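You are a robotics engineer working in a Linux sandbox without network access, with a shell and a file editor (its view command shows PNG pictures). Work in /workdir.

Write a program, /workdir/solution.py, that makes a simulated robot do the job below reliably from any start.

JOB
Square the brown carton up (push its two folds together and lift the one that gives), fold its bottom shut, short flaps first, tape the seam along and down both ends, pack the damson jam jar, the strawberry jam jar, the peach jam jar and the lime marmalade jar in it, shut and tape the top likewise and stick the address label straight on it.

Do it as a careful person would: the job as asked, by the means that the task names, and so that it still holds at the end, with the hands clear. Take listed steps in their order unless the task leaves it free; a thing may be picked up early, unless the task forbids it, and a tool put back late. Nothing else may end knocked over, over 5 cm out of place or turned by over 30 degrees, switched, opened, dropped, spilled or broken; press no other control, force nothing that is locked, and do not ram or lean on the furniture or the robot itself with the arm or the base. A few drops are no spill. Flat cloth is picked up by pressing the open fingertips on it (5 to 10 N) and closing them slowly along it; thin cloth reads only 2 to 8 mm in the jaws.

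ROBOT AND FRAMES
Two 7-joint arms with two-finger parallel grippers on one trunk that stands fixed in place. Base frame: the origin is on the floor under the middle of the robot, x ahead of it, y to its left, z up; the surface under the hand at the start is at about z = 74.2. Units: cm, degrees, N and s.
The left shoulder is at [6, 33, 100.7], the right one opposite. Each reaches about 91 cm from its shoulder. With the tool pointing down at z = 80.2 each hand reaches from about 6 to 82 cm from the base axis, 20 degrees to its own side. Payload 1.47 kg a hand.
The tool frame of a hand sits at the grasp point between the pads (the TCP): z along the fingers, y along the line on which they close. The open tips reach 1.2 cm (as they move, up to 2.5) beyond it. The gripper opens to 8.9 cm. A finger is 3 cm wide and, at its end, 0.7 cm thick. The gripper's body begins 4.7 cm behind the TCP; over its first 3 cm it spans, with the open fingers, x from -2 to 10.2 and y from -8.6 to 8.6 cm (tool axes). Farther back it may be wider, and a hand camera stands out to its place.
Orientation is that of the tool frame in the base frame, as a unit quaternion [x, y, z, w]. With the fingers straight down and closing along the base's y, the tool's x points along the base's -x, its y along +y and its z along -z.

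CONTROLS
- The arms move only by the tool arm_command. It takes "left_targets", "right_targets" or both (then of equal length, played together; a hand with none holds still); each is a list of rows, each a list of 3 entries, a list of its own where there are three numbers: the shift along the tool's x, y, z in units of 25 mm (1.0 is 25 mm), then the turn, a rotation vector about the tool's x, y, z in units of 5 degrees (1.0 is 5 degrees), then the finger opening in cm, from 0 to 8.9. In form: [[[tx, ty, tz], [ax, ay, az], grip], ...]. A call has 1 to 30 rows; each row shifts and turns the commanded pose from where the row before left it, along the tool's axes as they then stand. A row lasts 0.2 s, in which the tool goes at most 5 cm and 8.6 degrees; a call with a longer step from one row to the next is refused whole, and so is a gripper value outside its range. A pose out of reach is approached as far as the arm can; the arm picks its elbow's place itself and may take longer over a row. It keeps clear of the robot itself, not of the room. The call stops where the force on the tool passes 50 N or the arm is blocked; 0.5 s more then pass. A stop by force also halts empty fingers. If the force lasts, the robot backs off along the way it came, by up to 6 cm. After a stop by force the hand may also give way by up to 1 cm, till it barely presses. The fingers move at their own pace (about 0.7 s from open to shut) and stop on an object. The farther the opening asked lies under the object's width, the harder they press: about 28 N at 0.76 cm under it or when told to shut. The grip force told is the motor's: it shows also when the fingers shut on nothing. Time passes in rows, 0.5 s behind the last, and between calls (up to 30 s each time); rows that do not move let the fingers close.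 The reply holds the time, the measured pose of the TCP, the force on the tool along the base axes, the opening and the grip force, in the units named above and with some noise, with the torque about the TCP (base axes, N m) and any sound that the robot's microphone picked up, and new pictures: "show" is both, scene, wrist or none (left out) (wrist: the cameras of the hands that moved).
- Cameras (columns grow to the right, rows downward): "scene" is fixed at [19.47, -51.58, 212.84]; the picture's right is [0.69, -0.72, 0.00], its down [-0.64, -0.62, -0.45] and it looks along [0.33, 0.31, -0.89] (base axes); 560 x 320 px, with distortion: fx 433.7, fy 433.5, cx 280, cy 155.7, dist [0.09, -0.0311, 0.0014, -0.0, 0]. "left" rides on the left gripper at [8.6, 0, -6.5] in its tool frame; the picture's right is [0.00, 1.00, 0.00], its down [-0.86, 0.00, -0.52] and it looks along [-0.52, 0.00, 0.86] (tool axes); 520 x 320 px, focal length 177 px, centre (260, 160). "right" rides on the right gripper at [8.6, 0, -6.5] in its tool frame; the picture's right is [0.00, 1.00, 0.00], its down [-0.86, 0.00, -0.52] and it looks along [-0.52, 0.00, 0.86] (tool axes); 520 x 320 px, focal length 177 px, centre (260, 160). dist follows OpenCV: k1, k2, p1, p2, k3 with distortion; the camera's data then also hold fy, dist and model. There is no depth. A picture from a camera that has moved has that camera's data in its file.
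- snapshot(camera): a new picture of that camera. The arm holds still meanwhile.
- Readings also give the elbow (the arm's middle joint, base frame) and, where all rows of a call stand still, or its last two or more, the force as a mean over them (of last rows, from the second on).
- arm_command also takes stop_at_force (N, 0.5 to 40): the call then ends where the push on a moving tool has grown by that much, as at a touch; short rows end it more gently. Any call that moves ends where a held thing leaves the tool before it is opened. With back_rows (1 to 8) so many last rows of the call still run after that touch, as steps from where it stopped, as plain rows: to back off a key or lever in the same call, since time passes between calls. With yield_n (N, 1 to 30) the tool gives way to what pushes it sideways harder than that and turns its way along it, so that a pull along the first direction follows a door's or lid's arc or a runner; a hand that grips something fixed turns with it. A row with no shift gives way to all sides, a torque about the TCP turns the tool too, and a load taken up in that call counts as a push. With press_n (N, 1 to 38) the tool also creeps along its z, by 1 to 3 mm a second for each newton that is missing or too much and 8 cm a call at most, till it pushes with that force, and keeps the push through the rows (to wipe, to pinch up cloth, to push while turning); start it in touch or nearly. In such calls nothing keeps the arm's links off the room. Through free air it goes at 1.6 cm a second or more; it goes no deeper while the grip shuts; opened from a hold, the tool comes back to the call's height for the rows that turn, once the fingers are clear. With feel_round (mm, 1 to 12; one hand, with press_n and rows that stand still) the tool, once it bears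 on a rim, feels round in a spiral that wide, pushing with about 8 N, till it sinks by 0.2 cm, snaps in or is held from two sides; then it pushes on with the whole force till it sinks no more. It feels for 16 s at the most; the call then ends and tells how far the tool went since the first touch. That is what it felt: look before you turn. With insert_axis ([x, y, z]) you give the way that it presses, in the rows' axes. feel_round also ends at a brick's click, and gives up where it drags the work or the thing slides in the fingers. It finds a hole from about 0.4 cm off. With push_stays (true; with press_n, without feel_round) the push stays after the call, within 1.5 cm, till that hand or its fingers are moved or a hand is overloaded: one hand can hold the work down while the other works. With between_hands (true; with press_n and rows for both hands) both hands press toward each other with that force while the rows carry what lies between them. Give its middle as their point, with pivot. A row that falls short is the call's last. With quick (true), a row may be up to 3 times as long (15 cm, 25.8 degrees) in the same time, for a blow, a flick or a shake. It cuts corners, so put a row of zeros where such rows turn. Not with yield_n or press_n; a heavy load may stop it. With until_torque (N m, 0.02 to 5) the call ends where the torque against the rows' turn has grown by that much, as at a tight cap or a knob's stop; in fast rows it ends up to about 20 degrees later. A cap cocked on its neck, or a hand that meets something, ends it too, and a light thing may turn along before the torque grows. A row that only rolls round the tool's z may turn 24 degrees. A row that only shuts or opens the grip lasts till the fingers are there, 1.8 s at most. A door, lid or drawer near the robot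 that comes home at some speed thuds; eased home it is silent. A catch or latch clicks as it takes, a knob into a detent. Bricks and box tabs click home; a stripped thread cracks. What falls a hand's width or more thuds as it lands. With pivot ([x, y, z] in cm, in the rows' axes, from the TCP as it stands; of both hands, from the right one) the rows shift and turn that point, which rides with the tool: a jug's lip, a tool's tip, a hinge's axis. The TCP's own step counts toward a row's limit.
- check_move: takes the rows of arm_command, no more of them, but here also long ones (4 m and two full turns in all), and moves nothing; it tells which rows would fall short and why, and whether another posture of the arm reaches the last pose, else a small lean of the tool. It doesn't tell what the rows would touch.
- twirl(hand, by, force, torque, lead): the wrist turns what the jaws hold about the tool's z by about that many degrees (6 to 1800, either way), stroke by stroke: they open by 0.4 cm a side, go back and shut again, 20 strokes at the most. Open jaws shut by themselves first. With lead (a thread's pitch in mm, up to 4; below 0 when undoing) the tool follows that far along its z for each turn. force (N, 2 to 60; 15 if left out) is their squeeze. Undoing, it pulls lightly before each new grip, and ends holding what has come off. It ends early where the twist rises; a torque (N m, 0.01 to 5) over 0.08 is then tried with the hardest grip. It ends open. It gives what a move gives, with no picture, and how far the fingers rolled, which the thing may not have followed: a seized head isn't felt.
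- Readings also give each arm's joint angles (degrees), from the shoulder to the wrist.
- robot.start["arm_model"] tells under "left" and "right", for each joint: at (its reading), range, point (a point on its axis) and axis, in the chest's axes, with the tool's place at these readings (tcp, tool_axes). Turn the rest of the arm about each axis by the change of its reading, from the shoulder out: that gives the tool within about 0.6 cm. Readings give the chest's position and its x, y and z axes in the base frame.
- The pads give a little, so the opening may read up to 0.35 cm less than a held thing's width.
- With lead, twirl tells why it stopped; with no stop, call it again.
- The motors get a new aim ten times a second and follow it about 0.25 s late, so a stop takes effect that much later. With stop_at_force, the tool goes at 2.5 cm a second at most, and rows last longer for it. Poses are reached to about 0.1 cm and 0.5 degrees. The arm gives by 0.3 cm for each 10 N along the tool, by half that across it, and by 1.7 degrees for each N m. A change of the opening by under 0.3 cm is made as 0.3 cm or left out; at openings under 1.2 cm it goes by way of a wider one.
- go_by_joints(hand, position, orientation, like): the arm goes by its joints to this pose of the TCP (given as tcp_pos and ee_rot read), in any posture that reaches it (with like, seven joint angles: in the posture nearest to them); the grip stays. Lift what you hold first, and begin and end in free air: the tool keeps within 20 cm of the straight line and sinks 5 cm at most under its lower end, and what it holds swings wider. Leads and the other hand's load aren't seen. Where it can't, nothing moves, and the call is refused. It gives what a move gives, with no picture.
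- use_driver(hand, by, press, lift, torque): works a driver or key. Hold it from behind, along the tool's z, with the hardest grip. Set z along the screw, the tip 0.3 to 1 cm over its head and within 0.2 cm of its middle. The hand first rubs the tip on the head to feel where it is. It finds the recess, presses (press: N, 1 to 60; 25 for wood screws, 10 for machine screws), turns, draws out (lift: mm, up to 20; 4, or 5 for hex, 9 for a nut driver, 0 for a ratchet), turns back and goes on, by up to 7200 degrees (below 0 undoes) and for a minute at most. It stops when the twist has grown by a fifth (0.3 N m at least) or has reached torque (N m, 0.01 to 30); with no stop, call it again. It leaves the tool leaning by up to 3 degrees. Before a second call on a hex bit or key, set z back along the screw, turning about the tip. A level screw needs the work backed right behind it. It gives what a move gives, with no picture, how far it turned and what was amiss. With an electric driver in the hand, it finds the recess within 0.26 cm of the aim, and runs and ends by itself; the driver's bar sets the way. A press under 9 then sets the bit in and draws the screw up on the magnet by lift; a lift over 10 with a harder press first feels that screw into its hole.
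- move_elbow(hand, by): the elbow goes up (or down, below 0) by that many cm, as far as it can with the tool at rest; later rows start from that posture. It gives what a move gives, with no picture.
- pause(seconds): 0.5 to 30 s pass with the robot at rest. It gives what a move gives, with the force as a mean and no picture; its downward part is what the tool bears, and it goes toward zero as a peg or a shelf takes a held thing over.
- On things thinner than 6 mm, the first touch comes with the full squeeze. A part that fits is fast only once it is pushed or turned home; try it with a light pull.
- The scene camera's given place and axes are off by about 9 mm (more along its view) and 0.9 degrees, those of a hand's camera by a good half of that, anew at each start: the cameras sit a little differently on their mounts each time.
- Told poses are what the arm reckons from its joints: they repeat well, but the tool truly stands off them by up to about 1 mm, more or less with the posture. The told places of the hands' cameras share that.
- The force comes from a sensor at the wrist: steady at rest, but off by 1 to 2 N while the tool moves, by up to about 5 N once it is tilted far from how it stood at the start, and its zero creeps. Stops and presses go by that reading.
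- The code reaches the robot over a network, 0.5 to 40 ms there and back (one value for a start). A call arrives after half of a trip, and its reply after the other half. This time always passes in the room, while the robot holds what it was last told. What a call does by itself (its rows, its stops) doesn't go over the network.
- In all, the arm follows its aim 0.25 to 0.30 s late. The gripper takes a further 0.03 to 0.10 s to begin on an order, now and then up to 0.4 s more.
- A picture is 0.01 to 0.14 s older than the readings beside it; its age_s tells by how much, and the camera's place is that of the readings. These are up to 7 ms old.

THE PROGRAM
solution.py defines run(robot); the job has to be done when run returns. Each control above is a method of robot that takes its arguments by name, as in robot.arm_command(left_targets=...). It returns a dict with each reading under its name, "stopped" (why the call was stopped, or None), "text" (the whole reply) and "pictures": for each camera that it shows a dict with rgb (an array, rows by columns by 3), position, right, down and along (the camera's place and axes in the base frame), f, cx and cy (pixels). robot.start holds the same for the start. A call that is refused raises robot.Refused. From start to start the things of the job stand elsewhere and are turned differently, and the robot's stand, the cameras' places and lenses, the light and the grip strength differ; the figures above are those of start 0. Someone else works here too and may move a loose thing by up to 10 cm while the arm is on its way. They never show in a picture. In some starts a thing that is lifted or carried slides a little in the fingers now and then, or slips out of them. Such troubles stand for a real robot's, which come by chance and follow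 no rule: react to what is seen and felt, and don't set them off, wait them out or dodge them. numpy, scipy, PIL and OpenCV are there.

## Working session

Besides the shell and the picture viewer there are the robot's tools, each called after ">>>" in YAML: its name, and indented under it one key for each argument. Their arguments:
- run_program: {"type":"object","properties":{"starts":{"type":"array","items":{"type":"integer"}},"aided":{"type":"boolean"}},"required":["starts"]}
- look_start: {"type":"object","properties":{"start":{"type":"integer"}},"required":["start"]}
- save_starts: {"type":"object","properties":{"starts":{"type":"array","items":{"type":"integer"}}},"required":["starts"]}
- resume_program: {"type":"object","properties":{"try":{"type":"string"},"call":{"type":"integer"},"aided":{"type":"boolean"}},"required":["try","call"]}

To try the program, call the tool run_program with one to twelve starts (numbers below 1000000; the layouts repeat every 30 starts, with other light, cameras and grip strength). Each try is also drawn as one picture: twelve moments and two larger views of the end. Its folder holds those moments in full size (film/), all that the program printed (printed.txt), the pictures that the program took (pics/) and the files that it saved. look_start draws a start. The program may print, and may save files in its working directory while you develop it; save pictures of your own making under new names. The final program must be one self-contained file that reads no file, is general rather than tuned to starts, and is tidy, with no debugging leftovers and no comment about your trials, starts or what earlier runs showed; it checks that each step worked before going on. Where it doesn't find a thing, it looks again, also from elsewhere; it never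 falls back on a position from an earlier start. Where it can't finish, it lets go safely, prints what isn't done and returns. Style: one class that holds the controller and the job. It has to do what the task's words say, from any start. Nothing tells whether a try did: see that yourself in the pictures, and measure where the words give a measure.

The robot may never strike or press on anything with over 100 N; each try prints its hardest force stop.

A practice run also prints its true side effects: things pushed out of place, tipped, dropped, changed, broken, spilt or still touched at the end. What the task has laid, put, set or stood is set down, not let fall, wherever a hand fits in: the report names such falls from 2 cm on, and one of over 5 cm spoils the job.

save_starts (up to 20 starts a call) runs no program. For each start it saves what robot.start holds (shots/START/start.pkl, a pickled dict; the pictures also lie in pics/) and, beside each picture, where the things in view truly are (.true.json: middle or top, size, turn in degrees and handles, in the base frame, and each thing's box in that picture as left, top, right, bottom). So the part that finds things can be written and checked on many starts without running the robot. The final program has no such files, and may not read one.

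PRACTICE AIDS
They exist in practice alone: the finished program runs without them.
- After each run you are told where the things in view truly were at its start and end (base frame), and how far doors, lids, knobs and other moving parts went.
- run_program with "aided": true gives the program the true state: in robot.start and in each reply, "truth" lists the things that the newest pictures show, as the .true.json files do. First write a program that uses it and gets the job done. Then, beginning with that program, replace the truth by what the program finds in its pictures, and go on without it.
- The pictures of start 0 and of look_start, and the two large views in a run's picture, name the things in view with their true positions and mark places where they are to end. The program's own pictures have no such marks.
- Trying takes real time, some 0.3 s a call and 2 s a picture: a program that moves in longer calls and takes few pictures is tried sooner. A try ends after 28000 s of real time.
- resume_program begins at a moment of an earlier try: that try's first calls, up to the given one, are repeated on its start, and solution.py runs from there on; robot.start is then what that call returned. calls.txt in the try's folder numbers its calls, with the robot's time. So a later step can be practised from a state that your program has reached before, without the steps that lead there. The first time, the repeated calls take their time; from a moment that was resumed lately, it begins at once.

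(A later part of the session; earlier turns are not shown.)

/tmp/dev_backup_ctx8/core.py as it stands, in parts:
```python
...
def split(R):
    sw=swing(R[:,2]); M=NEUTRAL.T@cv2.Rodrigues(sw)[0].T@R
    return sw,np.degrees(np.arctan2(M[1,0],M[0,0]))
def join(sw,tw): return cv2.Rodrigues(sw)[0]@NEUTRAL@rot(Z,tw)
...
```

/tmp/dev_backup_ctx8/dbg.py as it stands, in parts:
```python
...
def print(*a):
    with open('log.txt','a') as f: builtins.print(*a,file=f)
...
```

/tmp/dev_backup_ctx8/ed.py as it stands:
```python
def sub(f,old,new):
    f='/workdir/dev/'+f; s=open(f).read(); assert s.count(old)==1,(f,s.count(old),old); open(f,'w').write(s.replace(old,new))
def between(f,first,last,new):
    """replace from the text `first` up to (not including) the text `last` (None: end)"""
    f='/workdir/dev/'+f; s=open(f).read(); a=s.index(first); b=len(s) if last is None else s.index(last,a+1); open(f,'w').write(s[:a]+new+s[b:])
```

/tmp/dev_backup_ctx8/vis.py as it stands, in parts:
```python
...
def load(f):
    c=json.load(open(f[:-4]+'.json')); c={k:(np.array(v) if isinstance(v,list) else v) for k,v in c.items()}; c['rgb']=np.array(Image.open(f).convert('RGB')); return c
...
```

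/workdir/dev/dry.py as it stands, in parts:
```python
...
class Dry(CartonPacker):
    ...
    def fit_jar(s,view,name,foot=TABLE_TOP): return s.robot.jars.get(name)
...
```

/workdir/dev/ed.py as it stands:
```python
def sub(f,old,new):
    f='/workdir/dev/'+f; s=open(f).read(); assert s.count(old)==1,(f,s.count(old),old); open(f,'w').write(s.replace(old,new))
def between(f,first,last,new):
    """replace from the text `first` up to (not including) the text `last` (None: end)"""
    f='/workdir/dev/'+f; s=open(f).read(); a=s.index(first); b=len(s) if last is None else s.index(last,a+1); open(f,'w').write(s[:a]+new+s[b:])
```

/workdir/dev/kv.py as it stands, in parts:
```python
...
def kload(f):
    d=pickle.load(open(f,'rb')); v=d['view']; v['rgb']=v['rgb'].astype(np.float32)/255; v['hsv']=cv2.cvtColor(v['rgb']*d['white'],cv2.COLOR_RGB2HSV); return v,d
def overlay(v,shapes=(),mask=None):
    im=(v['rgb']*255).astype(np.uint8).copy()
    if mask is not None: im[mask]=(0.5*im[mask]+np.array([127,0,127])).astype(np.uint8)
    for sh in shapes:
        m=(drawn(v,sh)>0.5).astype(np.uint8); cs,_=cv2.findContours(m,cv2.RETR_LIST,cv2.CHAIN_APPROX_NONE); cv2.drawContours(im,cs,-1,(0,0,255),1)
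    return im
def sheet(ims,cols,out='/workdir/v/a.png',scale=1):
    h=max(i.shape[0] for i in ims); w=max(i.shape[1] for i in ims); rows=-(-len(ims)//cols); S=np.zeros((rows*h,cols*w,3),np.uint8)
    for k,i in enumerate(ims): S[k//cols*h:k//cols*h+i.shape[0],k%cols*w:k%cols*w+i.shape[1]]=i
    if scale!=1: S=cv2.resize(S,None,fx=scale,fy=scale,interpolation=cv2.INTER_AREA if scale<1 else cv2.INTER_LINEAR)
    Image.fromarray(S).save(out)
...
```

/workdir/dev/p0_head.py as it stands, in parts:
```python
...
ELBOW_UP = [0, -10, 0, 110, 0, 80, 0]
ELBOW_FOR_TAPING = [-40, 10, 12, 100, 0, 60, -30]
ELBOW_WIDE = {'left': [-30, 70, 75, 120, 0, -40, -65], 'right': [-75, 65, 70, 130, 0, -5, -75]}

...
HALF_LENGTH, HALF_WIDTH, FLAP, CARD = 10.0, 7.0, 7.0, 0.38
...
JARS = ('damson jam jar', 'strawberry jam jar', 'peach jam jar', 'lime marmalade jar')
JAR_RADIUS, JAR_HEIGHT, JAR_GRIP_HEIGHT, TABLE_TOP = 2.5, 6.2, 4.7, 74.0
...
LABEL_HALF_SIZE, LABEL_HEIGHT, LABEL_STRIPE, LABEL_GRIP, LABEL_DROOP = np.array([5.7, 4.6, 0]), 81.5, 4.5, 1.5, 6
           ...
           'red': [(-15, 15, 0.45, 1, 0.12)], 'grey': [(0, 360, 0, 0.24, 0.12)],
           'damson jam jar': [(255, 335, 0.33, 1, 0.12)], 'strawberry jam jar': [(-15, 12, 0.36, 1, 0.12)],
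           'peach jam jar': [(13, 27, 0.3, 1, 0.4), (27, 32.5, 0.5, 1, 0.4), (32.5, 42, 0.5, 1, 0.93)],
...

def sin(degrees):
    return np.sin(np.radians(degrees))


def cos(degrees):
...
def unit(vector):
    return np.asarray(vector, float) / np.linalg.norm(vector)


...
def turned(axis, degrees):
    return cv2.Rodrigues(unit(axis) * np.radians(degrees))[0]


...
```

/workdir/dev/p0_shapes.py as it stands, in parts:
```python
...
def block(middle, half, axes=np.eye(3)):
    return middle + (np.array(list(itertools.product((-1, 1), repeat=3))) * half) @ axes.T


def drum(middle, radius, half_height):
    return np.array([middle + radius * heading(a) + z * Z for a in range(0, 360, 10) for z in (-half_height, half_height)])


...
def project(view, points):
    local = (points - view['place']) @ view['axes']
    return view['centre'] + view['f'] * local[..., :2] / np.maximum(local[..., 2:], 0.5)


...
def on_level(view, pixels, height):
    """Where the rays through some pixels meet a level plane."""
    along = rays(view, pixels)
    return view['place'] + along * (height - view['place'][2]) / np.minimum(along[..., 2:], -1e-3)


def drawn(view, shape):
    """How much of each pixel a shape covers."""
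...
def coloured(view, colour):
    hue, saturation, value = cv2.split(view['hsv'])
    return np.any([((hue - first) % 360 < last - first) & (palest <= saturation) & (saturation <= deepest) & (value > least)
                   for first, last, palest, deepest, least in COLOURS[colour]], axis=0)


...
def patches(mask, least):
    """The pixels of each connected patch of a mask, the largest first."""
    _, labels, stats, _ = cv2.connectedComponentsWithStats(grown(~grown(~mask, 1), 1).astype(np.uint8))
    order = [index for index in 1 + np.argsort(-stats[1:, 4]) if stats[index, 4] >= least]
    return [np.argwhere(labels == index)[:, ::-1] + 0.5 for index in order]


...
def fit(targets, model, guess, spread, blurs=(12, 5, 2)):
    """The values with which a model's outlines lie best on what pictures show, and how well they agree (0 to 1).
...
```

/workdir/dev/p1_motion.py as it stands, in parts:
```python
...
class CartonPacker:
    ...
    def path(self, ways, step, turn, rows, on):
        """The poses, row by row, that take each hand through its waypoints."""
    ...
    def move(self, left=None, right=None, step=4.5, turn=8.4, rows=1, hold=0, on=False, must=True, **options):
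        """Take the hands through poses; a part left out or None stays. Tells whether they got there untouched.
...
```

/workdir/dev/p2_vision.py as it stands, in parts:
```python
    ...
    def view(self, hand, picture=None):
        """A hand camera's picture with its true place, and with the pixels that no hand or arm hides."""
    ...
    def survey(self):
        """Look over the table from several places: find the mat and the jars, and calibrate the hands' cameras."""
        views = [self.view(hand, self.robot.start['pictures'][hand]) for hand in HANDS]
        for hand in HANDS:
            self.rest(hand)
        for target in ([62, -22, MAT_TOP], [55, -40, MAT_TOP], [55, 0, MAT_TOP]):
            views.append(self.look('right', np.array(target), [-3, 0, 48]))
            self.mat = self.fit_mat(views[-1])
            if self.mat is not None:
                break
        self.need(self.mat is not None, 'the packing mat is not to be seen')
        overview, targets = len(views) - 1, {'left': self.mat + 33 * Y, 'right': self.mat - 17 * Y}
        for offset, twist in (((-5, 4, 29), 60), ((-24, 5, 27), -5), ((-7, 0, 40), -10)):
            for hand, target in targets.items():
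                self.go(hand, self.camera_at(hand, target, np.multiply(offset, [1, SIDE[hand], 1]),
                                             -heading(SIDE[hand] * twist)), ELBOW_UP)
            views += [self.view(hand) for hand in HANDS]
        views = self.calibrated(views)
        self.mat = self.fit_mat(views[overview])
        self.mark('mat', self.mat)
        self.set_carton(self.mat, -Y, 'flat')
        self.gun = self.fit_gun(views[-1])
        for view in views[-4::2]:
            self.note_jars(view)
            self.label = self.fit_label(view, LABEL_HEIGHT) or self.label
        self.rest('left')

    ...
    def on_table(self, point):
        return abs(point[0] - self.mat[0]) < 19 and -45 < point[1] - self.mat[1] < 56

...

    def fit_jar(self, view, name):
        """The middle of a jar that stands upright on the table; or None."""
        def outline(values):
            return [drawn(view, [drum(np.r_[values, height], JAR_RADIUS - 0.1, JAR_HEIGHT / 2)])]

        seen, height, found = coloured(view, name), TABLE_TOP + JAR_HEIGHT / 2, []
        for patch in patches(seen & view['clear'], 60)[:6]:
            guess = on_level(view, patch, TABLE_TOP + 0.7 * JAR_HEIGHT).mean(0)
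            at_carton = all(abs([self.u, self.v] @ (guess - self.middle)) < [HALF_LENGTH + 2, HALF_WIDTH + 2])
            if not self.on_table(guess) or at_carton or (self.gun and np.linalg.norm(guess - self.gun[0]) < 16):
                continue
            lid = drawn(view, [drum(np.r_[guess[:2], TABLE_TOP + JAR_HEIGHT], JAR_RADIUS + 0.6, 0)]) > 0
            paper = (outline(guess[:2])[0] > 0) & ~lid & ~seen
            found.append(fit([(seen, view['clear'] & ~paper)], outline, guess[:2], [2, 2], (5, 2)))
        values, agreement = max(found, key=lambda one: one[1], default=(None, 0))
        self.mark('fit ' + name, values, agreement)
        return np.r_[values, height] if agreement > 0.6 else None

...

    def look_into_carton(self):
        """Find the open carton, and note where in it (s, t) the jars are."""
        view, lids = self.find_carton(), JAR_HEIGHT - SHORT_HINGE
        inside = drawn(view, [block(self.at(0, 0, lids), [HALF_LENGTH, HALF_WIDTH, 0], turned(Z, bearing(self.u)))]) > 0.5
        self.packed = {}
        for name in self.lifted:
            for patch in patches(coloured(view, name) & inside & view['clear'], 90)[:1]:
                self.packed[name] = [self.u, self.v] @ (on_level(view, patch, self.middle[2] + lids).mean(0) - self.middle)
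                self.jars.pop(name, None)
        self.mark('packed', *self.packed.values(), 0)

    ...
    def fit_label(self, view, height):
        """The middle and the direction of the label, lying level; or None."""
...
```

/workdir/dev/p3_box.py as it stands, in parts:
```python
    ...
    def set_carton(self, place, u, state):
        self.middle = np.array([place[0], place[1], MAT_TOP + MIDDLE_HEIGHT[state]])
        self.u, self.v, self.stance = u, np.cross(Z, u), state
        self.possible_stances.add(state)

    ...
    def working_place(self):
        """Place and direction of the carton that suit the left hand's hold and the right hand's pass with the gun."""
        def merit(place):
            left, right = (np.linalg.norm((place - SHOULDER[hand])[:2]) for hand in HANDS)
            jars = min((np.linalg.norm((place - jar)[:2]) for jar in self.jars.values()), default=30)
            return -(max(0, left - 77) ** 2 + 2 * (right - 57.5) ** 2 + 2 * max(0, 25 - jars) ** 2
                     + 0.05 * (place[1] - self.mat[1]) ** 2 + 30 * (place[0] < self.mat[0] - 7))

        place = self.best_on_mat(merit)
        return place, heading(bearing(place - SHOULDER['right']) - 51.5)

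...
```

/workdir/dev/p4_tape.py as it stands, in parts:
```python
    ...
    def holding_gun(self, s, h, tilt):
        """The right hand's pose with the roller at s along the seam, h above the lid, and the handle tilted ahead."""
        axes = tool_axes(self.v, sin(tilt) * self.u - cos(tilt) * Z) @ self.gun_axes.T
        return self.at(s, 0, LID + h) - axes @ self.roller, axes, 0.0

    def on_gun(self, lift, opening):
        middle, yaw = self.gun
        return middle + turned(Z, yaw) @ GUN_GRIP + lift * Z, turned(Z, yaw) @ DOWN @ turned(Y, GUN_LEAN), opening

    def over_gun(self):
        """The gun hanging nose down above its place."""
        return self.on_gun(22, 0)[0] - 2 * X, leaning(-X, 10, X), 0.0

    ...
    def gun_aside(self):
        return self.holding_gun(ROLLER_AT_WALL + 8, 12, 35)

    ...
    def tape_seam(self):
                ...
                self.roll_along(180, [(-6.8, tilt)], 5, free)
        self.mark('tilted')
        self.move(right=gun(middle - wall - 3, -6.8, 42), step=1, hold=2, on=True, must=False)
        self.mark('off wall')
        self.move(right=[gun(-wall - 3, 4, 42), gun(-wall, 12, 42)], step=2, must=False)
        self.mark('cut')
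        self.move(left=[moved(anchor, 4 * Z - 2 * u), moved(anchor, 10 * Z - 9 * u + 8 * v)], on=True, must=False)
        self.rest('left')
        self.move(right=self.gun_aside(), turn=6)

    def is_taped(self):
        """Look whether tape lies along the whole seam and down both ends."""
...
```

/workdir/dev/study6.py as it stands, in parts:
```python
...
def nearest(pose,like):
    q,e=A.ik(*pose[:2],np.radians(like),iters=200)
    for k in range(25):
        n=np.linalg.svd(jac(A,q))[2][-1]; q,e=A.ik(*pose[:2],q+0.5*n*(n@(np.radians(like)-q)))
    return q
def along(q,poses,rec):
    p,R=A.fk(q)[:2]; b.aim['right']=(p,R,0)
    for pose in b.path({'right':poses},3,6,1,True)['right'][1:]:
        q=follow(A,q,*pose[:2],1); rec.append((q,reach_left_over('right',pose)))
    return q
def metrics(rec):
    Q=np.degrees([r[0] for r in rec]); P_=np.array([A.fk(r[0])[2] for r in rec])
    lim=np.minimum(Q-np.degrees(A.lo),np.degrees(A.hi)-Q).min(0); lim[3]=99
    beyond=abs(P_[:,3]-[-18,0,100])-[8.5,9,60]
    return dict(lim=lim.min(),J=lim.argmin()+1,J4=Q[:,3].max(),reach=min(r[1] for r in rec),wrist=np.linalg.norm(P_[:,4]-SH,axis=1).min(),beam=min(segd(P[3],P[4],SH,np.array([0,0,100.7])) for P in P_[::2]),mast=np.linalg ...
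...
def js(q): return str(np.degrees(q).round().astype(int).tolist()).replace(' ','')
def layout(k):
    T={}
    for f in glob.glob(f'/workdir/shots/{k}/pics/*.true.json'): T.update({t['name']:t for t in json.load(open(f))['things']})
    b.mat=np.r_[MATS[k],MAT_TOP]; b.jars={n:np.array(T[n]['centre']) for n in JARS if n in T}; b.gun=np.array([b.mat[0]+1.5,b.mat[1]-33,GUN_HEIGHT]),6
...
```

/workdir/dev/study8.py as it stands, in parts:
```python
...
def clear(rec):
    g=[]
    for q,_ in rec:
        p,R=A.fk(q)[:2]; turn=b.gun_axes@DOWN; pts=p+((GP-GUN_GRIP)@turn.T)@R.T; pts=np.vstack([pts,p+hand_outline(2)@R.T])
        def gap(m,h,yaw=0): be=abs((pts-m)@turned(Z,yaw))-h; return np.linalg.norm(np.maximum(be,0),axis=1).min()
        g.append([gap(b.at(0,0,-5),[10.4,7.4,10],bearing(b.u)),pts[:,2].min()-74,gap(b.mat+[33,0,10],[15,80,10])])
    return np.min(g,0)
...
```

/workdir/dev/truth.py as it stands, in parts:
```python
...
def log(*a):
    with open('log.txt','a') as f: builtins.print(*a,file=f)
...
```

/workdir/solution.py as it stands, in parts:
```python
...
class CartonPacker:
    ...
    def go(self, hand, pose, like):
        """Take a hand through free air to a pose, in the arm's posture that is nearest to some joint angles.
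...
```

```bash
cd /workdir && for r in runs/063_start66 runs/065_start{61,66,73,75,79,80}; do echo $r $(grep -c "def raise_elbow" $r/solution.py) $(grep -o "SHOULDER\['right'\]) - [0-9.]*)" $r/solution.py) $(grep -o "(right - [0-9.]*)" $r/solution.py); grep -E "^[0-9]+ (half way|down near wall|cut|gun down) |refused" $r/log.txt | tail -n +4 | sed -E 's/L\[.* R\[[^]]*\] F\[[^]]*\] w[0-9.]+//; s/roller.*//' | cut -c1-70 | tr '\n' ';'; echo; done
```

```text
runs/063_start66 1 SHOULDER['right']) - 53) (right - 55.5)
169 gun down  [-73,51,62,140,30,-32,-74] snap;  !! 216 go_by_joints the robot refused a move (it found no way there;;401 half way  [-18,-15,36,132,57,24,92] ;430 down near wall  [-21,-53,95,162,27,-15,165] ;434 cut  [-66,-4,145,150,79,-44,96] ;  !! 438 go_by_joints the robot refused a move (it found no way there;;  !! 440 go_by_joints the robot refused a move (it found no way there;;  !! 442 go_by_joints the robot refused a move (it found no way there;;  !! 444 go_by_joints the robot refused a move (it found no way there;;  !! 447 go_by_joints the robot refused a move (it found no way there;;  !! 449 go_by_joints the robot refused a move (it found no way there;;  !! 451 go_by_joints the robot refused a move (it found no way there;;  !! 453 go_by_joints the robot refused a move (it found no way there;;456 gun down  [-79,70,77,134,51,-44,-107];
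runs/065_start61 1 SHOULDER['right']) - 53) (right - 55.5)
169 gun down  [-55,25,27,128,113,15,-148] snap;375 half way  [2,-8,9,130,55,19,88] ;402 down near wall  [31,18,36,152,60,-67,101] ;408 cut  [26,3,39,154,65,-48,102] ;  !! 413 go_by_joints the robot refused a move (it found no way there;;  !! 414 go_by_joints the robot refused a move (it found no way there;;420 gun down  [-62,27,35,127,113,11,-150] snap;
runs/065_start66 1 SHOULDER['right']) - 53) (right - 55.5)
168 gun down  [-73,51,62,139,30,-32,-74] snap;414 half way  [1,-12,18,133,50,21,94] ;442 down near wall  [-24,-42,103,160,55,-23,136] ;446 cut  [-69,-1,148,152,78,-45,95] ;  !! 451 go_by_joints the robot refused a move (it found no way there;;456 gun down  [-73,50,62,139,31,-31,-75];
runs/065_start73 1 SHOULDER['right']) - 53) (right - 55.5)
  !! 174 go_by_joints the robot refused a move (it found no way there;;  !! 176 go_by_joints the robot refused a move (it found no way there;;  !! 177 go_by_joints the robot refused a move (it found no way there;;177 TROUBLE the robot refused a move (it found no way there; nothing m;  !! 182 go_by_joints the robot refused a move (it found no way there;;  !! 183 go_by_joints the robot refused a move (it found no way there;;188 gun down  [-60,50,40,113,-3,-8,-44];423 half way  [7,-3,2,124,38,19,104] ;450 down near wall  [-58,-29,119,150,63,-33,116] ;457 cut  [-89,-6,150,145,75,-39,93] ;  !! 462 go_by_joints the robot refused a move (it found no way there;;  !! 463 go_by_joints the robot refused a move (it found no way there;;469 gun down  [-60,50,40,113,-4,-8,-43] snap;
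runs/065_start75 1 SHOULDER['right']) - 53) (right - 55.5)
170 cut  [0,-33,55,163,55,-15,117] ;  !! 176 go_by_joints the robot refused a move (it found no way there;;180 gun down  [-75,54,45,106,12,4,-71] snap;397 half way  [-5,-13,12,135,61,18,84] ;425 down near wall  [41,16,24,155,62,-66,106] ;429 cut  [39,2,26,156,67,-49,105] ;  !! 434 go_by_joints the robot refused a move (it found no way there;;  !! 435 go_by_joints the robot refused a move (it found no way there;;441 gun down  [-76,54,45,106,10,4,-71];
runs/065_start79 1 SHOULDER['right']) - 53) (right - 55.5)
163 cut  [-17,-23,64,153,33,-16,127] ;  !! 169 go_by_joints the robot refused a move (it found no way there;;173 gun down  [-52,52,35,107,-4,-8,-39] snap;  !! 435 go_by_joints the robot refused a move (it found no way there;;457 half way  [5,5,6,116,49,18,93] ;485 down near wall  [-92,-24,146,145,49,-45,115] ;492 cut  [-98,-12,151,145,52,-37,110] ;  !! 497 go_by_joints the robot refused a move (it found no way there;;  !! 498 go_by_joints the robot refused a move (it found no way there;;  !! 502 go_by_joints the robot refused a move (it found no way there;;506 gun down  [-52,52,36,106,-3,-7,-40] snap;
runs/065_start80 1 SHOULDER['right']) - 53) (right - 55.5)
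163 cut  [1,-21,50,157,60,-22,104] ;  !! 169 go_by_joints the robot refused a move (it found no way there;;173 gun down  [-68,55,40,98,12,7,-68] snap;  !! 422 go_by_joints the robot refused a move (it found no way there;;444 half way  [-9,-4,15,127,58,17,86] ;473 down near wall  [-46,-64,97,138,154,5,39] ;480 cut  [-44,-45,89,137,154,1,28] ;  !! 485 go_by_joints the robot refused a move (it found no way there;;  !! 486 go_by_joints the robot refused a move (it found no way there;;  !! 490 go_by_joints the robot refused a move (it found no way there;;494 gun down  [-68,55,41,98,12,6,-68] snap;
```

```bash
cd /workdir && cat > /tmp/s11.py <<'E'
exec(open('/workdir/dev/study8.py').read().split("for k in (0,1,3")[0])
ends=[[-66,-4,145,150,79,-44,96],[26,3,39,154,65,-48,102],[-89,-6,150,145,75,-39,93],[39,2,26,156,67,-49,105],[-98,-12,151,145,52,-37,110],[-44,-45,89,137,154,1,28],[-21,-53,95,162,27,-15,165]]
layout(0); b.jars={}; place_,u=b.working_place(); b.set_carton(place_,u,'upright')
qo=nearest(b.over_gun(),ELBOW_FOR_TAPING); qa=along(qo,[b.gun_aside()],[]); print('aside',js(qa),A.fk(qa)[0])
for e in ends:
    q=A.ik(*b.holding_gun(-14.6,-6.8,42)[:2],np.radians(e),iters=200)[0]
    for H in (12,20):
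      q1=along(q,[b.holding_gun(-14.6,4,42),b.holding_gun(-11.6,H,42)],[]); out=[]
      for qe in (qa,qo):
        Q=[q1+f*(qe-q1) for f in np.linspace(0,1,21)]; P=np.array([A.fk(x)[0] for x in Q]); d=unit(P[-1]-P[0]); dev=np.linalg.norm(np.cross(P-P[0],d),axis=1).max()
        out.append('dev %.0f sink %.0f clear %s'%(dev,min(P[0,2],P[-1,2])-P[:,2].min(),clear([(x,0) for x in Q])))
      r=[]; q3=along(q1,[b.gun_aside(),b.over_gun(),b.on_gun(0,0)],r)
      print(js(q1),*out,'| rows',metrics(r)['lim'].round())
E
python3 /tmp/s11.py
```

```text
aside [-22,3,30,109,41,20,85] [ 70.1 -23.5 113.9]
[-70,21,142,126,102,-52,38] dev 10 sink 2 clear [ 7.4 17.3  0. ] dev 21 sink 0 clear [10.  10.8  0. ] | rows -3.0
[-66,21,139,108,113,-59,20] dev 10 sink 0 clear [13.3 20.1  0.7] dev 24 sink 0 clear [14.2 10.8  0. ] | rows -2.0
[36,-16,21,122,129,-34,20] dev 9 sink 0 clear [10.  20.1  0.7] dev 21 sink 0 clear [10.  10.8  0. ] | rows -155.0
[42,-14,13,104,141,-44,0] dev 11 sink 0 clear [13.3 20.1  0.7] dev 25 sink 0 clear [15.6 10.8  0. ] | rows -181.0
[-84,18,152,125,107,-47,36] dev 9 sink 1 clear [ 8.4 18.3  0. ] dev 21 sink 0 clear [10.  10.8  0. ] | rows -1.0
[-80,17,149,107,119,-55,16] dev 9 sink 0 clear [13.3 20.1  0.7] dev 24 sink 0 clear [14.5 10.8  0. ] | rows 0.0
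[45,-16,14,123,124,-35,23] dev 9 sink 0 clear [10.  20.1  0.7] dev 21 sink 0 clear [10.  10.8  0. ] | rows -152.0
[50,-13,7,105,137,-45,3] dev 12 sink 0 clear [13.3 20.1  0.7] dev 24 sink 0 clear [15.6 10.8  0. ] | rows -172.0
[-88,18,155,125,108,-46,35] dev 9 sink 1 clear [ 8.6 18.5  0. ] dev 21 sink 0 clear [10.  10.8  0. ] | rows -0.0
[-83,16,151,107,120,-54,15] dev 9 sink 0 clear [13.3 20.1  0.7] dev 24 sink 0 clear [14.5 10.8  0. ] | rows 1.0
[16,-19,35,120,143,-30,7] dev 9 sink 0 clear [10.  20.1  0.7] dev 22 sink 0 clear [10.  10.8  0. ] | rows -173.0
[23,-15,26,103,150,-42,-7] dev 11 sink 0 clear [13.3 20.1  0.7] dev 25 sink 0 clear [15.9 10.8  0. ] | rows -109.0
[4,-41,36,149,14,10,140] dev 4 sink 0 clear [10.  20.1  0.7] dev 8 sink 0 clear [10.  10.8  1.4] | rows 39.0
[4,-42,31,137,13,23,137] dev 4 sink 0 clear [12.3 20.1  0.7] dev 8 sink 0 clear [15.6 10.8  2.3] | rows 41.0
```

```bash
cd /workdir && cat > /tmp/e2.py <<'E'
exec(open('/workdir/dev/ed.py').read())
sub('p0_head.py',"""ELBOW_FOR_TAPING = [-40, 10, 12, 100, 0, 60, -30]
""","""ELBOW_FOR_TAPING = [-32, 10, 3, 100, 0, 60, -30]
WRIST_ROLLED = [-15, 3, 20, 105, 38, 25, 88]
""")
sub('p3_box.py',"SHOULDER['right']) - 51.5)","SHOULDER['right']) - 54.5)")
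sub('p3_box.py',"2 * (right - 57.5) ** 2","2 * (right - 57) ** 2")
sub('p4_tape.py',"""        self.move(right=self.gun_aside(), turn=6)

""","""        self.go('right', self.gun_aside(), WRIST_ROLLED)

""")
E
python3 /tmp/e2.py; cat > dev/jarbench.py <<'E'
exec(open('/workdir/dev/kv.py').read())
import os
class Q(Off):
    def mark(s,tag,*v): s.last=v
def cases(pattern):
    for run in sorted(glob.glob('/workdir/runs/'+pattern)):
        if not os.path.exists(run+'/states.pkl'): continue
        S={}
        with open(run+'/states.pkl','rb') as f:
            while True:
                try: n,s=pickle.load(f); S[n]=s
                except Exception: break
        lines=open(run+'/log.txt').read().split('\n'); ns={int(l.split()[0]) for l in lines if ' fit ' in l and 'jar' in l}
        for k in sorted(glob.glob(run+'/k*.pkl')):
            n=int(os.path.basename(k)[1:4])
            if n>20 and n in ns and n in S: yield k,S[n]
def setup(k,s):
    v,d=kload(k); o=Q(); o.__dict__.update(s); o.reading={}; return o,v,d
if __name__=='__main__':
    res=[]
    for k,s in cases(sys.argv[1]):
        o,v,d=setup(k,s)
        for name in JARS:
            if name in o.packed: continue
            p=o.fit_jar(v,name); t=d['truth'].get(name); t=np.array(t['centre']) if t else None
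            px=project(v,t) if t is not None else None
            inside=t is not None and 25<px[0]<495 and 25<px[1]<295
            res.append((k[14:],name,p,t,inside,o.last[1]))
    pickle.dump(res,open('/tmp/jarres.pkl','wb'))
    err=np.array([np.linalg.norm((p-t)[:2]) for _,_,p,t,_,_ in res if p is not None and t is not None])
    print(len(res),'fits',len(err),'err pct',np.percentile(err,[50,90,97,100]))
    for k,name,p,t,inside,a in res:
        if p is None and inside: print('miss ',k,name[:5],t,'%.2f'%a)
        if p is not None and (t is None or np.linalg.norm((p-t)[:2])>0.9): print('WRONG',k,name[:5],p,t,'%.2f'%a)
E
time python3 dev/jarbench.py '06[3-6]*'
```

```text
168 fits 145 err pct [ 0.23  0.8   1.91 47.6 ]
WRONG 063_start66/k271_left.pkl lime  [59.88 14.69 77.1 ] [59.  13.5 77.1] 0.73
miss  063_start66/k285_right.pkl lime  [59.  13.5 77.1] 0.00
miss  065_start61/k259_right.pkl lime  [57.2  4.9 77.1] 0.00
WRONG 065_start61/k273_right.pkl peach [42.53  4.48 77.1 ] [43.5  6.2 77.1] 0.98
miss  065_start61/k273_right.pkl lime  [57.2  4.9 77.1] 0.37
miss  065_start66/k269_right.pkl peach [49.2 11.  77.2] 0.37
WRONG 065_start66/k284_left.pkl peach [42.35 37.94 77.1 ] [49.2 11.  77.2] 0.86
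WRONG 065_start66/k284_left.pkl lime  [59.99 14.98 77.1 ] [59.  13.5 77.1] 0.67
WRONG 065_start66/k298_right.pkl peach [48.92  9.96 77.1 ] [49.2 11.  77.2] 0.88
miss  065_start66/k298_right.pkl lime  [59.  13.5 77.1] 0.09
miss  065_start73/k276_right.pkl straw [60.1  1.7 77.1] 0.32
miss  065_start73/k305_left.pkl lime  [69.1  6.  77.1] 0.28
miss  065_start75/k264_right.pkl straw [51.   5.3 77.1] 0.00
miss  066_start63/k289_right.pkl peach [57.3 18.6 77.1] 0.49
WRONG 066_start63/k289_right.pkl lime  [ 73.22 -18.88  77.1 ] [47.4 21.1 77.1] 0.63
miss  066_start63/k306_left.pkl lime  [47.4 21.1 77.1] 0.47
miss  066_start63/k320_right.pkl lime  [47.4 21.1 77.1] 0.42
WRONG 066_start64/k312_right.pkl straw [52.72 14.96 77.1 ] [52.5 13.9 77.1] 0.81
miss  066_start64/k312_right.pkl peach [61.1 10.5 77.1] 0.00
miss  066_start64/k357_left.pkl peach [64.9 14.4 77.1] 0.23
miss  066_start64/k371_left.pkl peach [64.9 14.4 77.1] 0.23
miss  066_start64/k385_left.pkl peach [64.9 14.4 77.1] 0.21
miss  066_start68/k257_right.pkl straw [52.7  3.6 77.1] 0.59
WRONG 066_start68/k257_right.pkl peach [76.61 12.44 77.1 ] [73.2 13.3 77.1] 0.95
WRONG 066_start72/k267_right.pkl straw [78.99  7.85 77.1 ] [55.7  6.3 77.1] 0.65
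miss  066_start72/k267_right.pkl lime  [58.2 15.3 77.1] 0.00
real	0m14.598s
user	0m14.552s
sys	0m1.619s
```

```bash
cd /workdir && cat > /tmp/show.py <<'E'
exec(open('/workdir/dev/kv.py').read())
ims=[]
for a in sys.argv[2:]:
    k,name=a.split(':'); v,d=kload('runs/'+k+'.pkl'); name=[j for j in JARS if j.startswith(name)][0]
    im=overlay(v); m=coloured(v,name); cs,_=cv2.findContours(m.astype(np.uint8),cv2.RETR_LIST,cv2.CHAIN_APPROX_NONE); cv2.drawContours(im,cs,-1,(0,255,255),1); ims.append(im)
sheet(ims,int(sys.argv[1]))
E
python3 /tmp/show.py 3 063_start66/k271_left:lime 063_start66/k285_right:lime 065_start61/k259_right:lime 065_start66/k269_right:peach 065_start66/k284_left:peach 065_start73/k276_right:straw 065_start73/k305_left:lime 066_start63/k289_right:lime 066_start64/k357_left:peach
```

```text
(no output)
```

View /workdir/v/a.png

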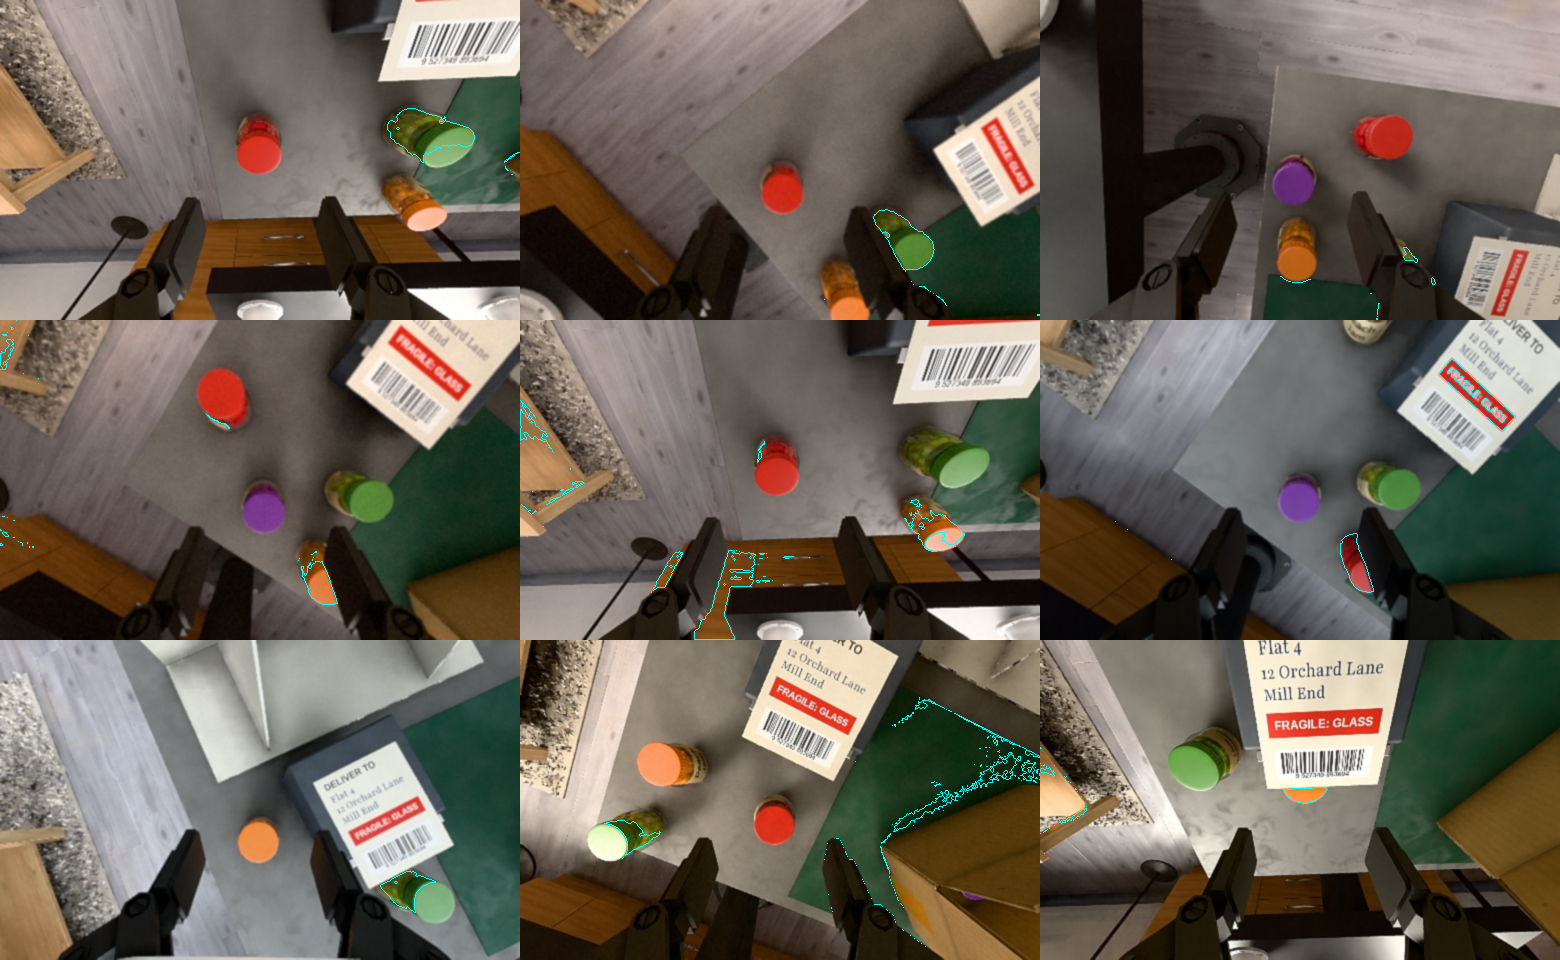

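```bash
cd /workdir && cat > /tmp/lids.py <<'E'
exec(open('/workdir/dev/kv.py').read())
import os
rows={n:[] for n in JARS}; mat=[]
for k in sorted(glob.glob('/workdir/runs/06[1-9]*/k*.pkl')):
    if int(os.path.basename(k)[1:4])<20: continue
    v,d=kload(k)
    for n in JARS:
        t=d['truth'].get(n)
        if not t or abs(t['centre'][2]-77.1)>0.25: continue
        c=np.array(t['centre'])
        if np.linalg.norm((c-d['box'][0])[:2])<16: continue
        m=(drawn(v,[drum(c+3.1*Z,1.5,0)])>0.9)
        if m.sum()>25 and v['clear'][m].all() and not (m[0].any() or m[-1].any() or m[:,0].any() or m[:,-1].any()):
            h=v['hsv'][m].copy(); h[:,0]=(h[:,0]+60)%360-60; rows[n].append((*np.median(h,0),coloured(v,n)[m].mean(),k[14:]))
for n,r in rows.items():
    a=np.array([x[:4] for x in r]); print(n,len(a),'ok',(a[:,3]>0.8).sum(),'hue',np.percentile(a[a[:,3]>0.8,0],[0,50,100]),'val',np.percentile(a[a[:,3]>0.8,2],[0,50,100]))
    print('   ',' '.join('(%d %.2f %.2f)'%x[:3] for x in r if x[3]<=0.8))
E
python3 /tmp/lids.py
```

```text
damson jam jar 269 ok 254 hue [270.2  275.04 279.2 ] val [0.49 0.66 0.85]
    (35 0.84 0.66) (36 0.63 0.65) (34 0.36 0.53) (276 0.47 0.68) (274 0.54 0.56) (36 0.34 0.79) (36 0.34 0.78) (35 0.30 0.77) (36 0.36 0.75) (36 0.34 0.87) (36 0.34 0.81) (49 0.23 0.86) (36 0.36 0.76) (22 0.45 0.70) (34 0.41 0.74)
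strawberry jam jar 316 ok 295 hue [0.63 4.91 7.58] val [0.53 0.77 0.97]
    (4 0.88 0.72) (4 0.89 0.66) (34 0.91 0.40) (34 0.88 0.44) (5 0.89 0.65) (5 0.89 0.64) (34 0.90 0.44) (33 0.88 0.44) (35 0.86 0.61) (35 0.85 0.65) (35 0.84 0.66) (35 0.86 0.62) (35 0.86 0.62) (35 0.84 0.66) (34 0.36 0.75) (31 0.41 0.79) (34 0.42 0.67) (15 0.53 0.68) (-4 0.28 0.88) (32 0.42 0.66) (17 0.51 0.59)
peach jam jar 323 ok 296 hue [13.43 26.7  31.07] val [0.66 0.88 1.  ]
    (33 0.42 0.78) (15 0.30 0.94) (34 0.89 0.44) (34 0.89 0.45) (35 0.86 0.66) (27 0.75 0.92) (35 0.45 0.55) (30 0.45 0.72) (14 0.31 0.91) (33 0.41 0.84) (27 0.49 0.91) (13 0.56 0.91) (13 0.55 0.95) (12 0.53 0.87) (13 0.55 0.91) (13 0.56 0.96) (12 0.49 0.92) (13 0.56 0.93) (12 0.55 0.92) (13 0.56 0.90) (12 0.54 0.97) (28 0.75 0.89) (163 0.13 0.93) (28 0.75 0.84) (165 0.13 0.93) (27 0.71 0.85) (204 0.14 0.93)
lime marmalade jar 391 ok 361 hue [ 94.69 102.75 114.08] val [0.35 0.56 0.76]
    (91 0.43 0.55) (99 0.43 0.52) (98 0.42 0.57) (95 0.43 0.56) (74 0.44 0.62) (108 0.51 0.60) (112 0.32 0.70) (34 0.89 0.43) (34 0.89 0.45) (20 0.87 0.56) (18 0.86 0.59) (6 0.84 0.69) (35 0.89 0.61) (36 0.90 0.62) (6 0.85 0.69) (66 0.43 0.53) (114 0.30 0.68) (36 0.33 0.80) (35 0.33 0.79) (36 0.33 0.85) (36 0.36 0.76) (35 0.33 0.88) (35 0.33 0.83) (47 0.28 0.90) (36 0.36 0.77) (92 0.04 0.93) (146 0.11 0.86) (273 0.04 0.95) (34 0.39 0.77) (57 0.39 0.59)
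```

```bash
cd /workdir && cat > /tmp/e3.py <<'E'
exec(open('/workdir/dev/ed.py').read())
between('p0_head.py',"           'damson jam jar': [","\n\n\ndef sin(","""           'damson jam jar': [(255, 335, 0.33, 1, 0.12), (255, 335, 0.2, 1, 0.65)],
           'strawberry jam jar': [(-15, 10, 0.36, 1, 0.12), (-15, 8, 0.2, 1, 0.75)],
           'peach jam jar': [(11, 27, 0.25, 1, 0.4), (27, 32.5, 0.5, 1, 0.4), (32.5, 42, 0.5, 1, 0.93)],
           'lime marmalade jar': [(58, 120, 0.33, 1, 0.12), (70, 130, 0.14, 1, 0.6)]}""")
between('p2_vision.py',"    def fit_jar(","    def look_into_carton(",'''    def fit_jar(self, view, name, wholly=False):
        """The middle of a jar that stands upright on the table, on request only if it shows wholly and well; or None."""
        def outline(values):
            return [drawn(view, [drum(np.r_[values, height], JAR_RADIUS - 0.1, JAR_HEIGHT / 2)])]

        seen, counts, height, found = coloured(view, name), view['clear'], TABLE_TOP + JAR_HEIGHT / 2, []
        if self.label:
            counts = counts & (drawn(view, [block(self.label[0], LABEL_HALF_SIZE + 0.2, turned(Z, self.label[1]))]) == 0)
        hidden = ~np.pad(counts[1:-1, 1:-1], 1)
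        for patch in patches(seen & counts, 60)[:6]:
            guess = on_level(view, patch, TABLE_TOP + 0.7 * JAR_HEIGHT).mean(0)
            at_carton = all(abs([self.u, self.v] @ (guess - self.middle)) < [HALF_LENGTH + 2, HALF_WIDTH + 2])
            if not self.on_table(guess) or at_carton or (self.gun and np.linalg.norm(guess - self.gun[0]) < 16):
                continue
            lid = drawn(view, [drum(np.r_[guess[:2], TABLE_TOP + JAR_HEIGHT], JAR_RADIUS + 0.6, 0)]) > 0
            paper = (outline(guess[:2])[0] > 0) & ~lid & ~seen
            values, agreement = fit([(seen, counts & ~paper)], outline, guess[:2], [2, 2], (5, 2))
            inside = outline(values)[0] > 0.5
            if not wholly or (agreement > 0.75 and not (inside & hidden).any()):
                found.append((values, agreement * (0.7 + 0.3 * (inside & seen).sum() / max(1, inside.sum()))))
        values, agreement = max(found, key=lambda one: one[1], default=(None, 0))
        self.mark('fit ' + name, values, agreement)
        return np.r_[values, height] if agreement > 0.55 else None

    def note_jars(self, view, wanted=None):
        for name in JARS:
            place = None if name in self.packed else self.fit_jar(view, name, wholly=name != wanted)
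            if place is not None:
                self.jars[name] = place

''')
sub('p2_vision.py',"""        for view in views[-4::2]:
            self.note_jars(view)
            self.label = self.fit_label(view, LABEL_HEIGHT) or self.label
""","""        for view in views[-4::2]:
            self.label = self.fit_label(view, LABEL_HEIGHT) or self.label
            self.note_jars(view)
""")
E
python3 /tmp/e3.py; sed -i "s/p=o.fit_jar(v,name);/p=o.fit_jar(v,name,W);/; s/^    res=\[\]/    res=[]; W=len(sys.argv)>2/" dev/jarbench.py; python3 dev/jarbench.py '06[3-6]*'; echo; python3 dev/jarbench.py '06[3-6]*' w | grep -v miss
```

```text
168 fits 144 err pct [ 0.21  0.68  1.82 27.79]
miss  063_start66/k285_right.pkl lime  [59.  13.5 77.1] 0.00
miss  065_start61/k259_right.pkl lime  [57.2  4.9 77.1] 0.00
WRONG 065_start61/k273_right.pkl peach [42.53  4.48 77.1 ] [43.5  6.2 77.1] 0.87
miss  065_start61/k273_right.pkl lime  [57.2  4.9 77.1] 0.33
miss  065_start66/k269_right.pkl peach [49.2 11.  77.2] 0.31
WRONG 065_start66/k284_left.pkl peach [42.35 37.94 77.1 ] [49.2 11.  77.2] 0.76
WRONG 065_start66/k298_right.pkl peach [48.86  9.9  77.1 ] [49.2 11.  77.2] 0.79
miss  065_start66/k298_right.pkl lime  [59.  13.5 77.1] 0.08
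miss  065_start73/k276_right.pkl straw [60.1  1.7 77.1] 0.25
miss  065_start73/k305_left.pkl lime  [69.1  6.  77.1] 0.24
miss  065_start75/k264_right.pkl straw [51.   5.3 77.1] 0.00
miss  066_start63/k289_right.pkl lime  [47.4 21.1 77.1] 0.52
miss  066_start63/k306_left.pkl lime  [47.4 21.1 77.1] 0.46
miss  066_start63/k320_right.pkl lime  [47.4 21.1 77.1] 0.32
WRONG 066_start64/k312_right.pkl straw [52.7  14.95 77.1 ] [52.5 13.9 77.1] 0.72
miss  066_start64/k312_right.pkl peach [61.1 10.5 77.1] 0.00
WRONG 066_start64/k341_left.pkl lime  [66.74 22.9  77.1 ] [66.8 24.  77.1] 0.73
WRONG 066_start64/k353_left.pkl peach [67.29 13.98 77.1 ] [64.9 14.4 77.1] 0.78
miss  066_start64/k357_left.pkl peach [64.9 14.4 77.1] 0.19
WRONG 066_start64/k367_left.pkl peach [66.85 14.15 77.1 ] [64.9 14.4 77.1] 0.76
miss  066_start64/k371_left.pkl peach [64.9 14.4 77.1] 0.19
WRONG 066_start64/k381_left.pkl peach [66.36 14.21 77.1 ] [64.9 14.4 77.1] 0.76
miss  066_start64/k385_left.pkl peach [64.9 14.4 77.1] 0.16
miss  066_start68/k257_right.pkl straw [52.7  3.6 77.1] 0.00
WRONG 066_start68/k257_right.pkl peach [76.5  12.49 77.1 ] [73.2 13.3 77.1] 0.93
miss  066_start72/k267_right.pkl straw [55.7  6.3 77.1] 0.00
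miss  066_start72/k267_right.pkl lime  [58.2 15.3 77.1] 0.00

168 fits 93 err pct [0.19 0.53 0.68 1.07]
WRONG 066_start64/k312_right.pkl straw [52.7  14.95 77.1 ] [52.5 13.9 77.1] 0.72
```

```bash
cd /workdir && python3 - <<'E'
import json,glob
T={}
for f in glob.glob('shots/4/pics/*.true.json'): T.update({t['name']:t for t in json.load(open(f))['things']})
for n,t in T.items():
    if 'jar' not in n and 'flap' not in n and 'wall' not in n: print(n,{k:v for k,v in t.items() if k not in('name','box')})
E
```

```text
brown carton {'centre': [65.1, -14.0, 74.4], 'size': [20.0, 9.1, 0.4], 'yaw': -75.0, 'tilt': 0, 'foot_top_z': [74.2, 74.5]}
brown carton inside {'top': [61.3, -15.1, 81.5], 'size': [18.8, 12.8], 'yaw': -75.0}
address label {'centre': [71.0, 13.0, 81.5], 'size': [9.2, 11.4, 0.0], 'yaw': -90.0, 'tilt': 0, 'foot_top_z': [81.4, 81.6]}
label feeder {'centre': [73.6, 13.0, 77.7], 'size': [12.0, 11.8, 7.5], 'yaw': -90.0, 'tilt': 0, 'foot_top_z': [74.0, 81.5]}
```

```bash
cd /workdir && cat > /tmp/sh2.py <<'E'
exec(open('/workdir/dev/jarbench.py').read().split("if __name__")[0])
ims=[]
for k,s in cases('066_start64'):
    if not any(x in k for x in('k351','k353','k357','k367')): continue
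    o,v,d=setup(k,s); name='peach jam jar'; p=o.fit_jar(v,name); print(k,p,o.label,d['truth']['address label']['centre'],v['place'])
    sh=[[block(o.label[0],LABEL_HALF_SIZE+0.2,turned(Z,o.label[1]))]]+([[drum(p,2.4,3.1)]] if p is not None else [])
    im=overlay(v,sh); c=project(v,np.array([64.9,14.4,80])).astype(int); x=np.clip(c[0]-70,0,380); y=np.clip(c[1]-60,0,200); ims.append(im[y:y+120,x:x+140])
sheet(ims,4,scale=2.5)
E
python3 /tmp/sh2.py
```

```text
/workdir/runs/066_start64/k353_left.pkl [67.29 13.98 77.1 ] (array([70.96, 12.9 , 81.5 ]), np.float64(-0.02216668058007017)) [71.0, 13.0, 81.5] [ 47.1   16.7  111.31]
/workdir/runs/066_start64/k357_left.pkl None (array([70.96, 12.9 , 81.5 ]), np.float64(-0.02216668058007017)) [71.0, 13.0, 81.5] [72.06 14.53 94.16]
/workdir/runs/066_start64/k367_left.pkl [66.85 14.15 77.1 ] (array([70.96, 12.9 , 81.5 ]), np.float64(-0.02216668058007017)) [71.0, 13.0, 81.5] [ 47.03  16.68 111.2 ]
```

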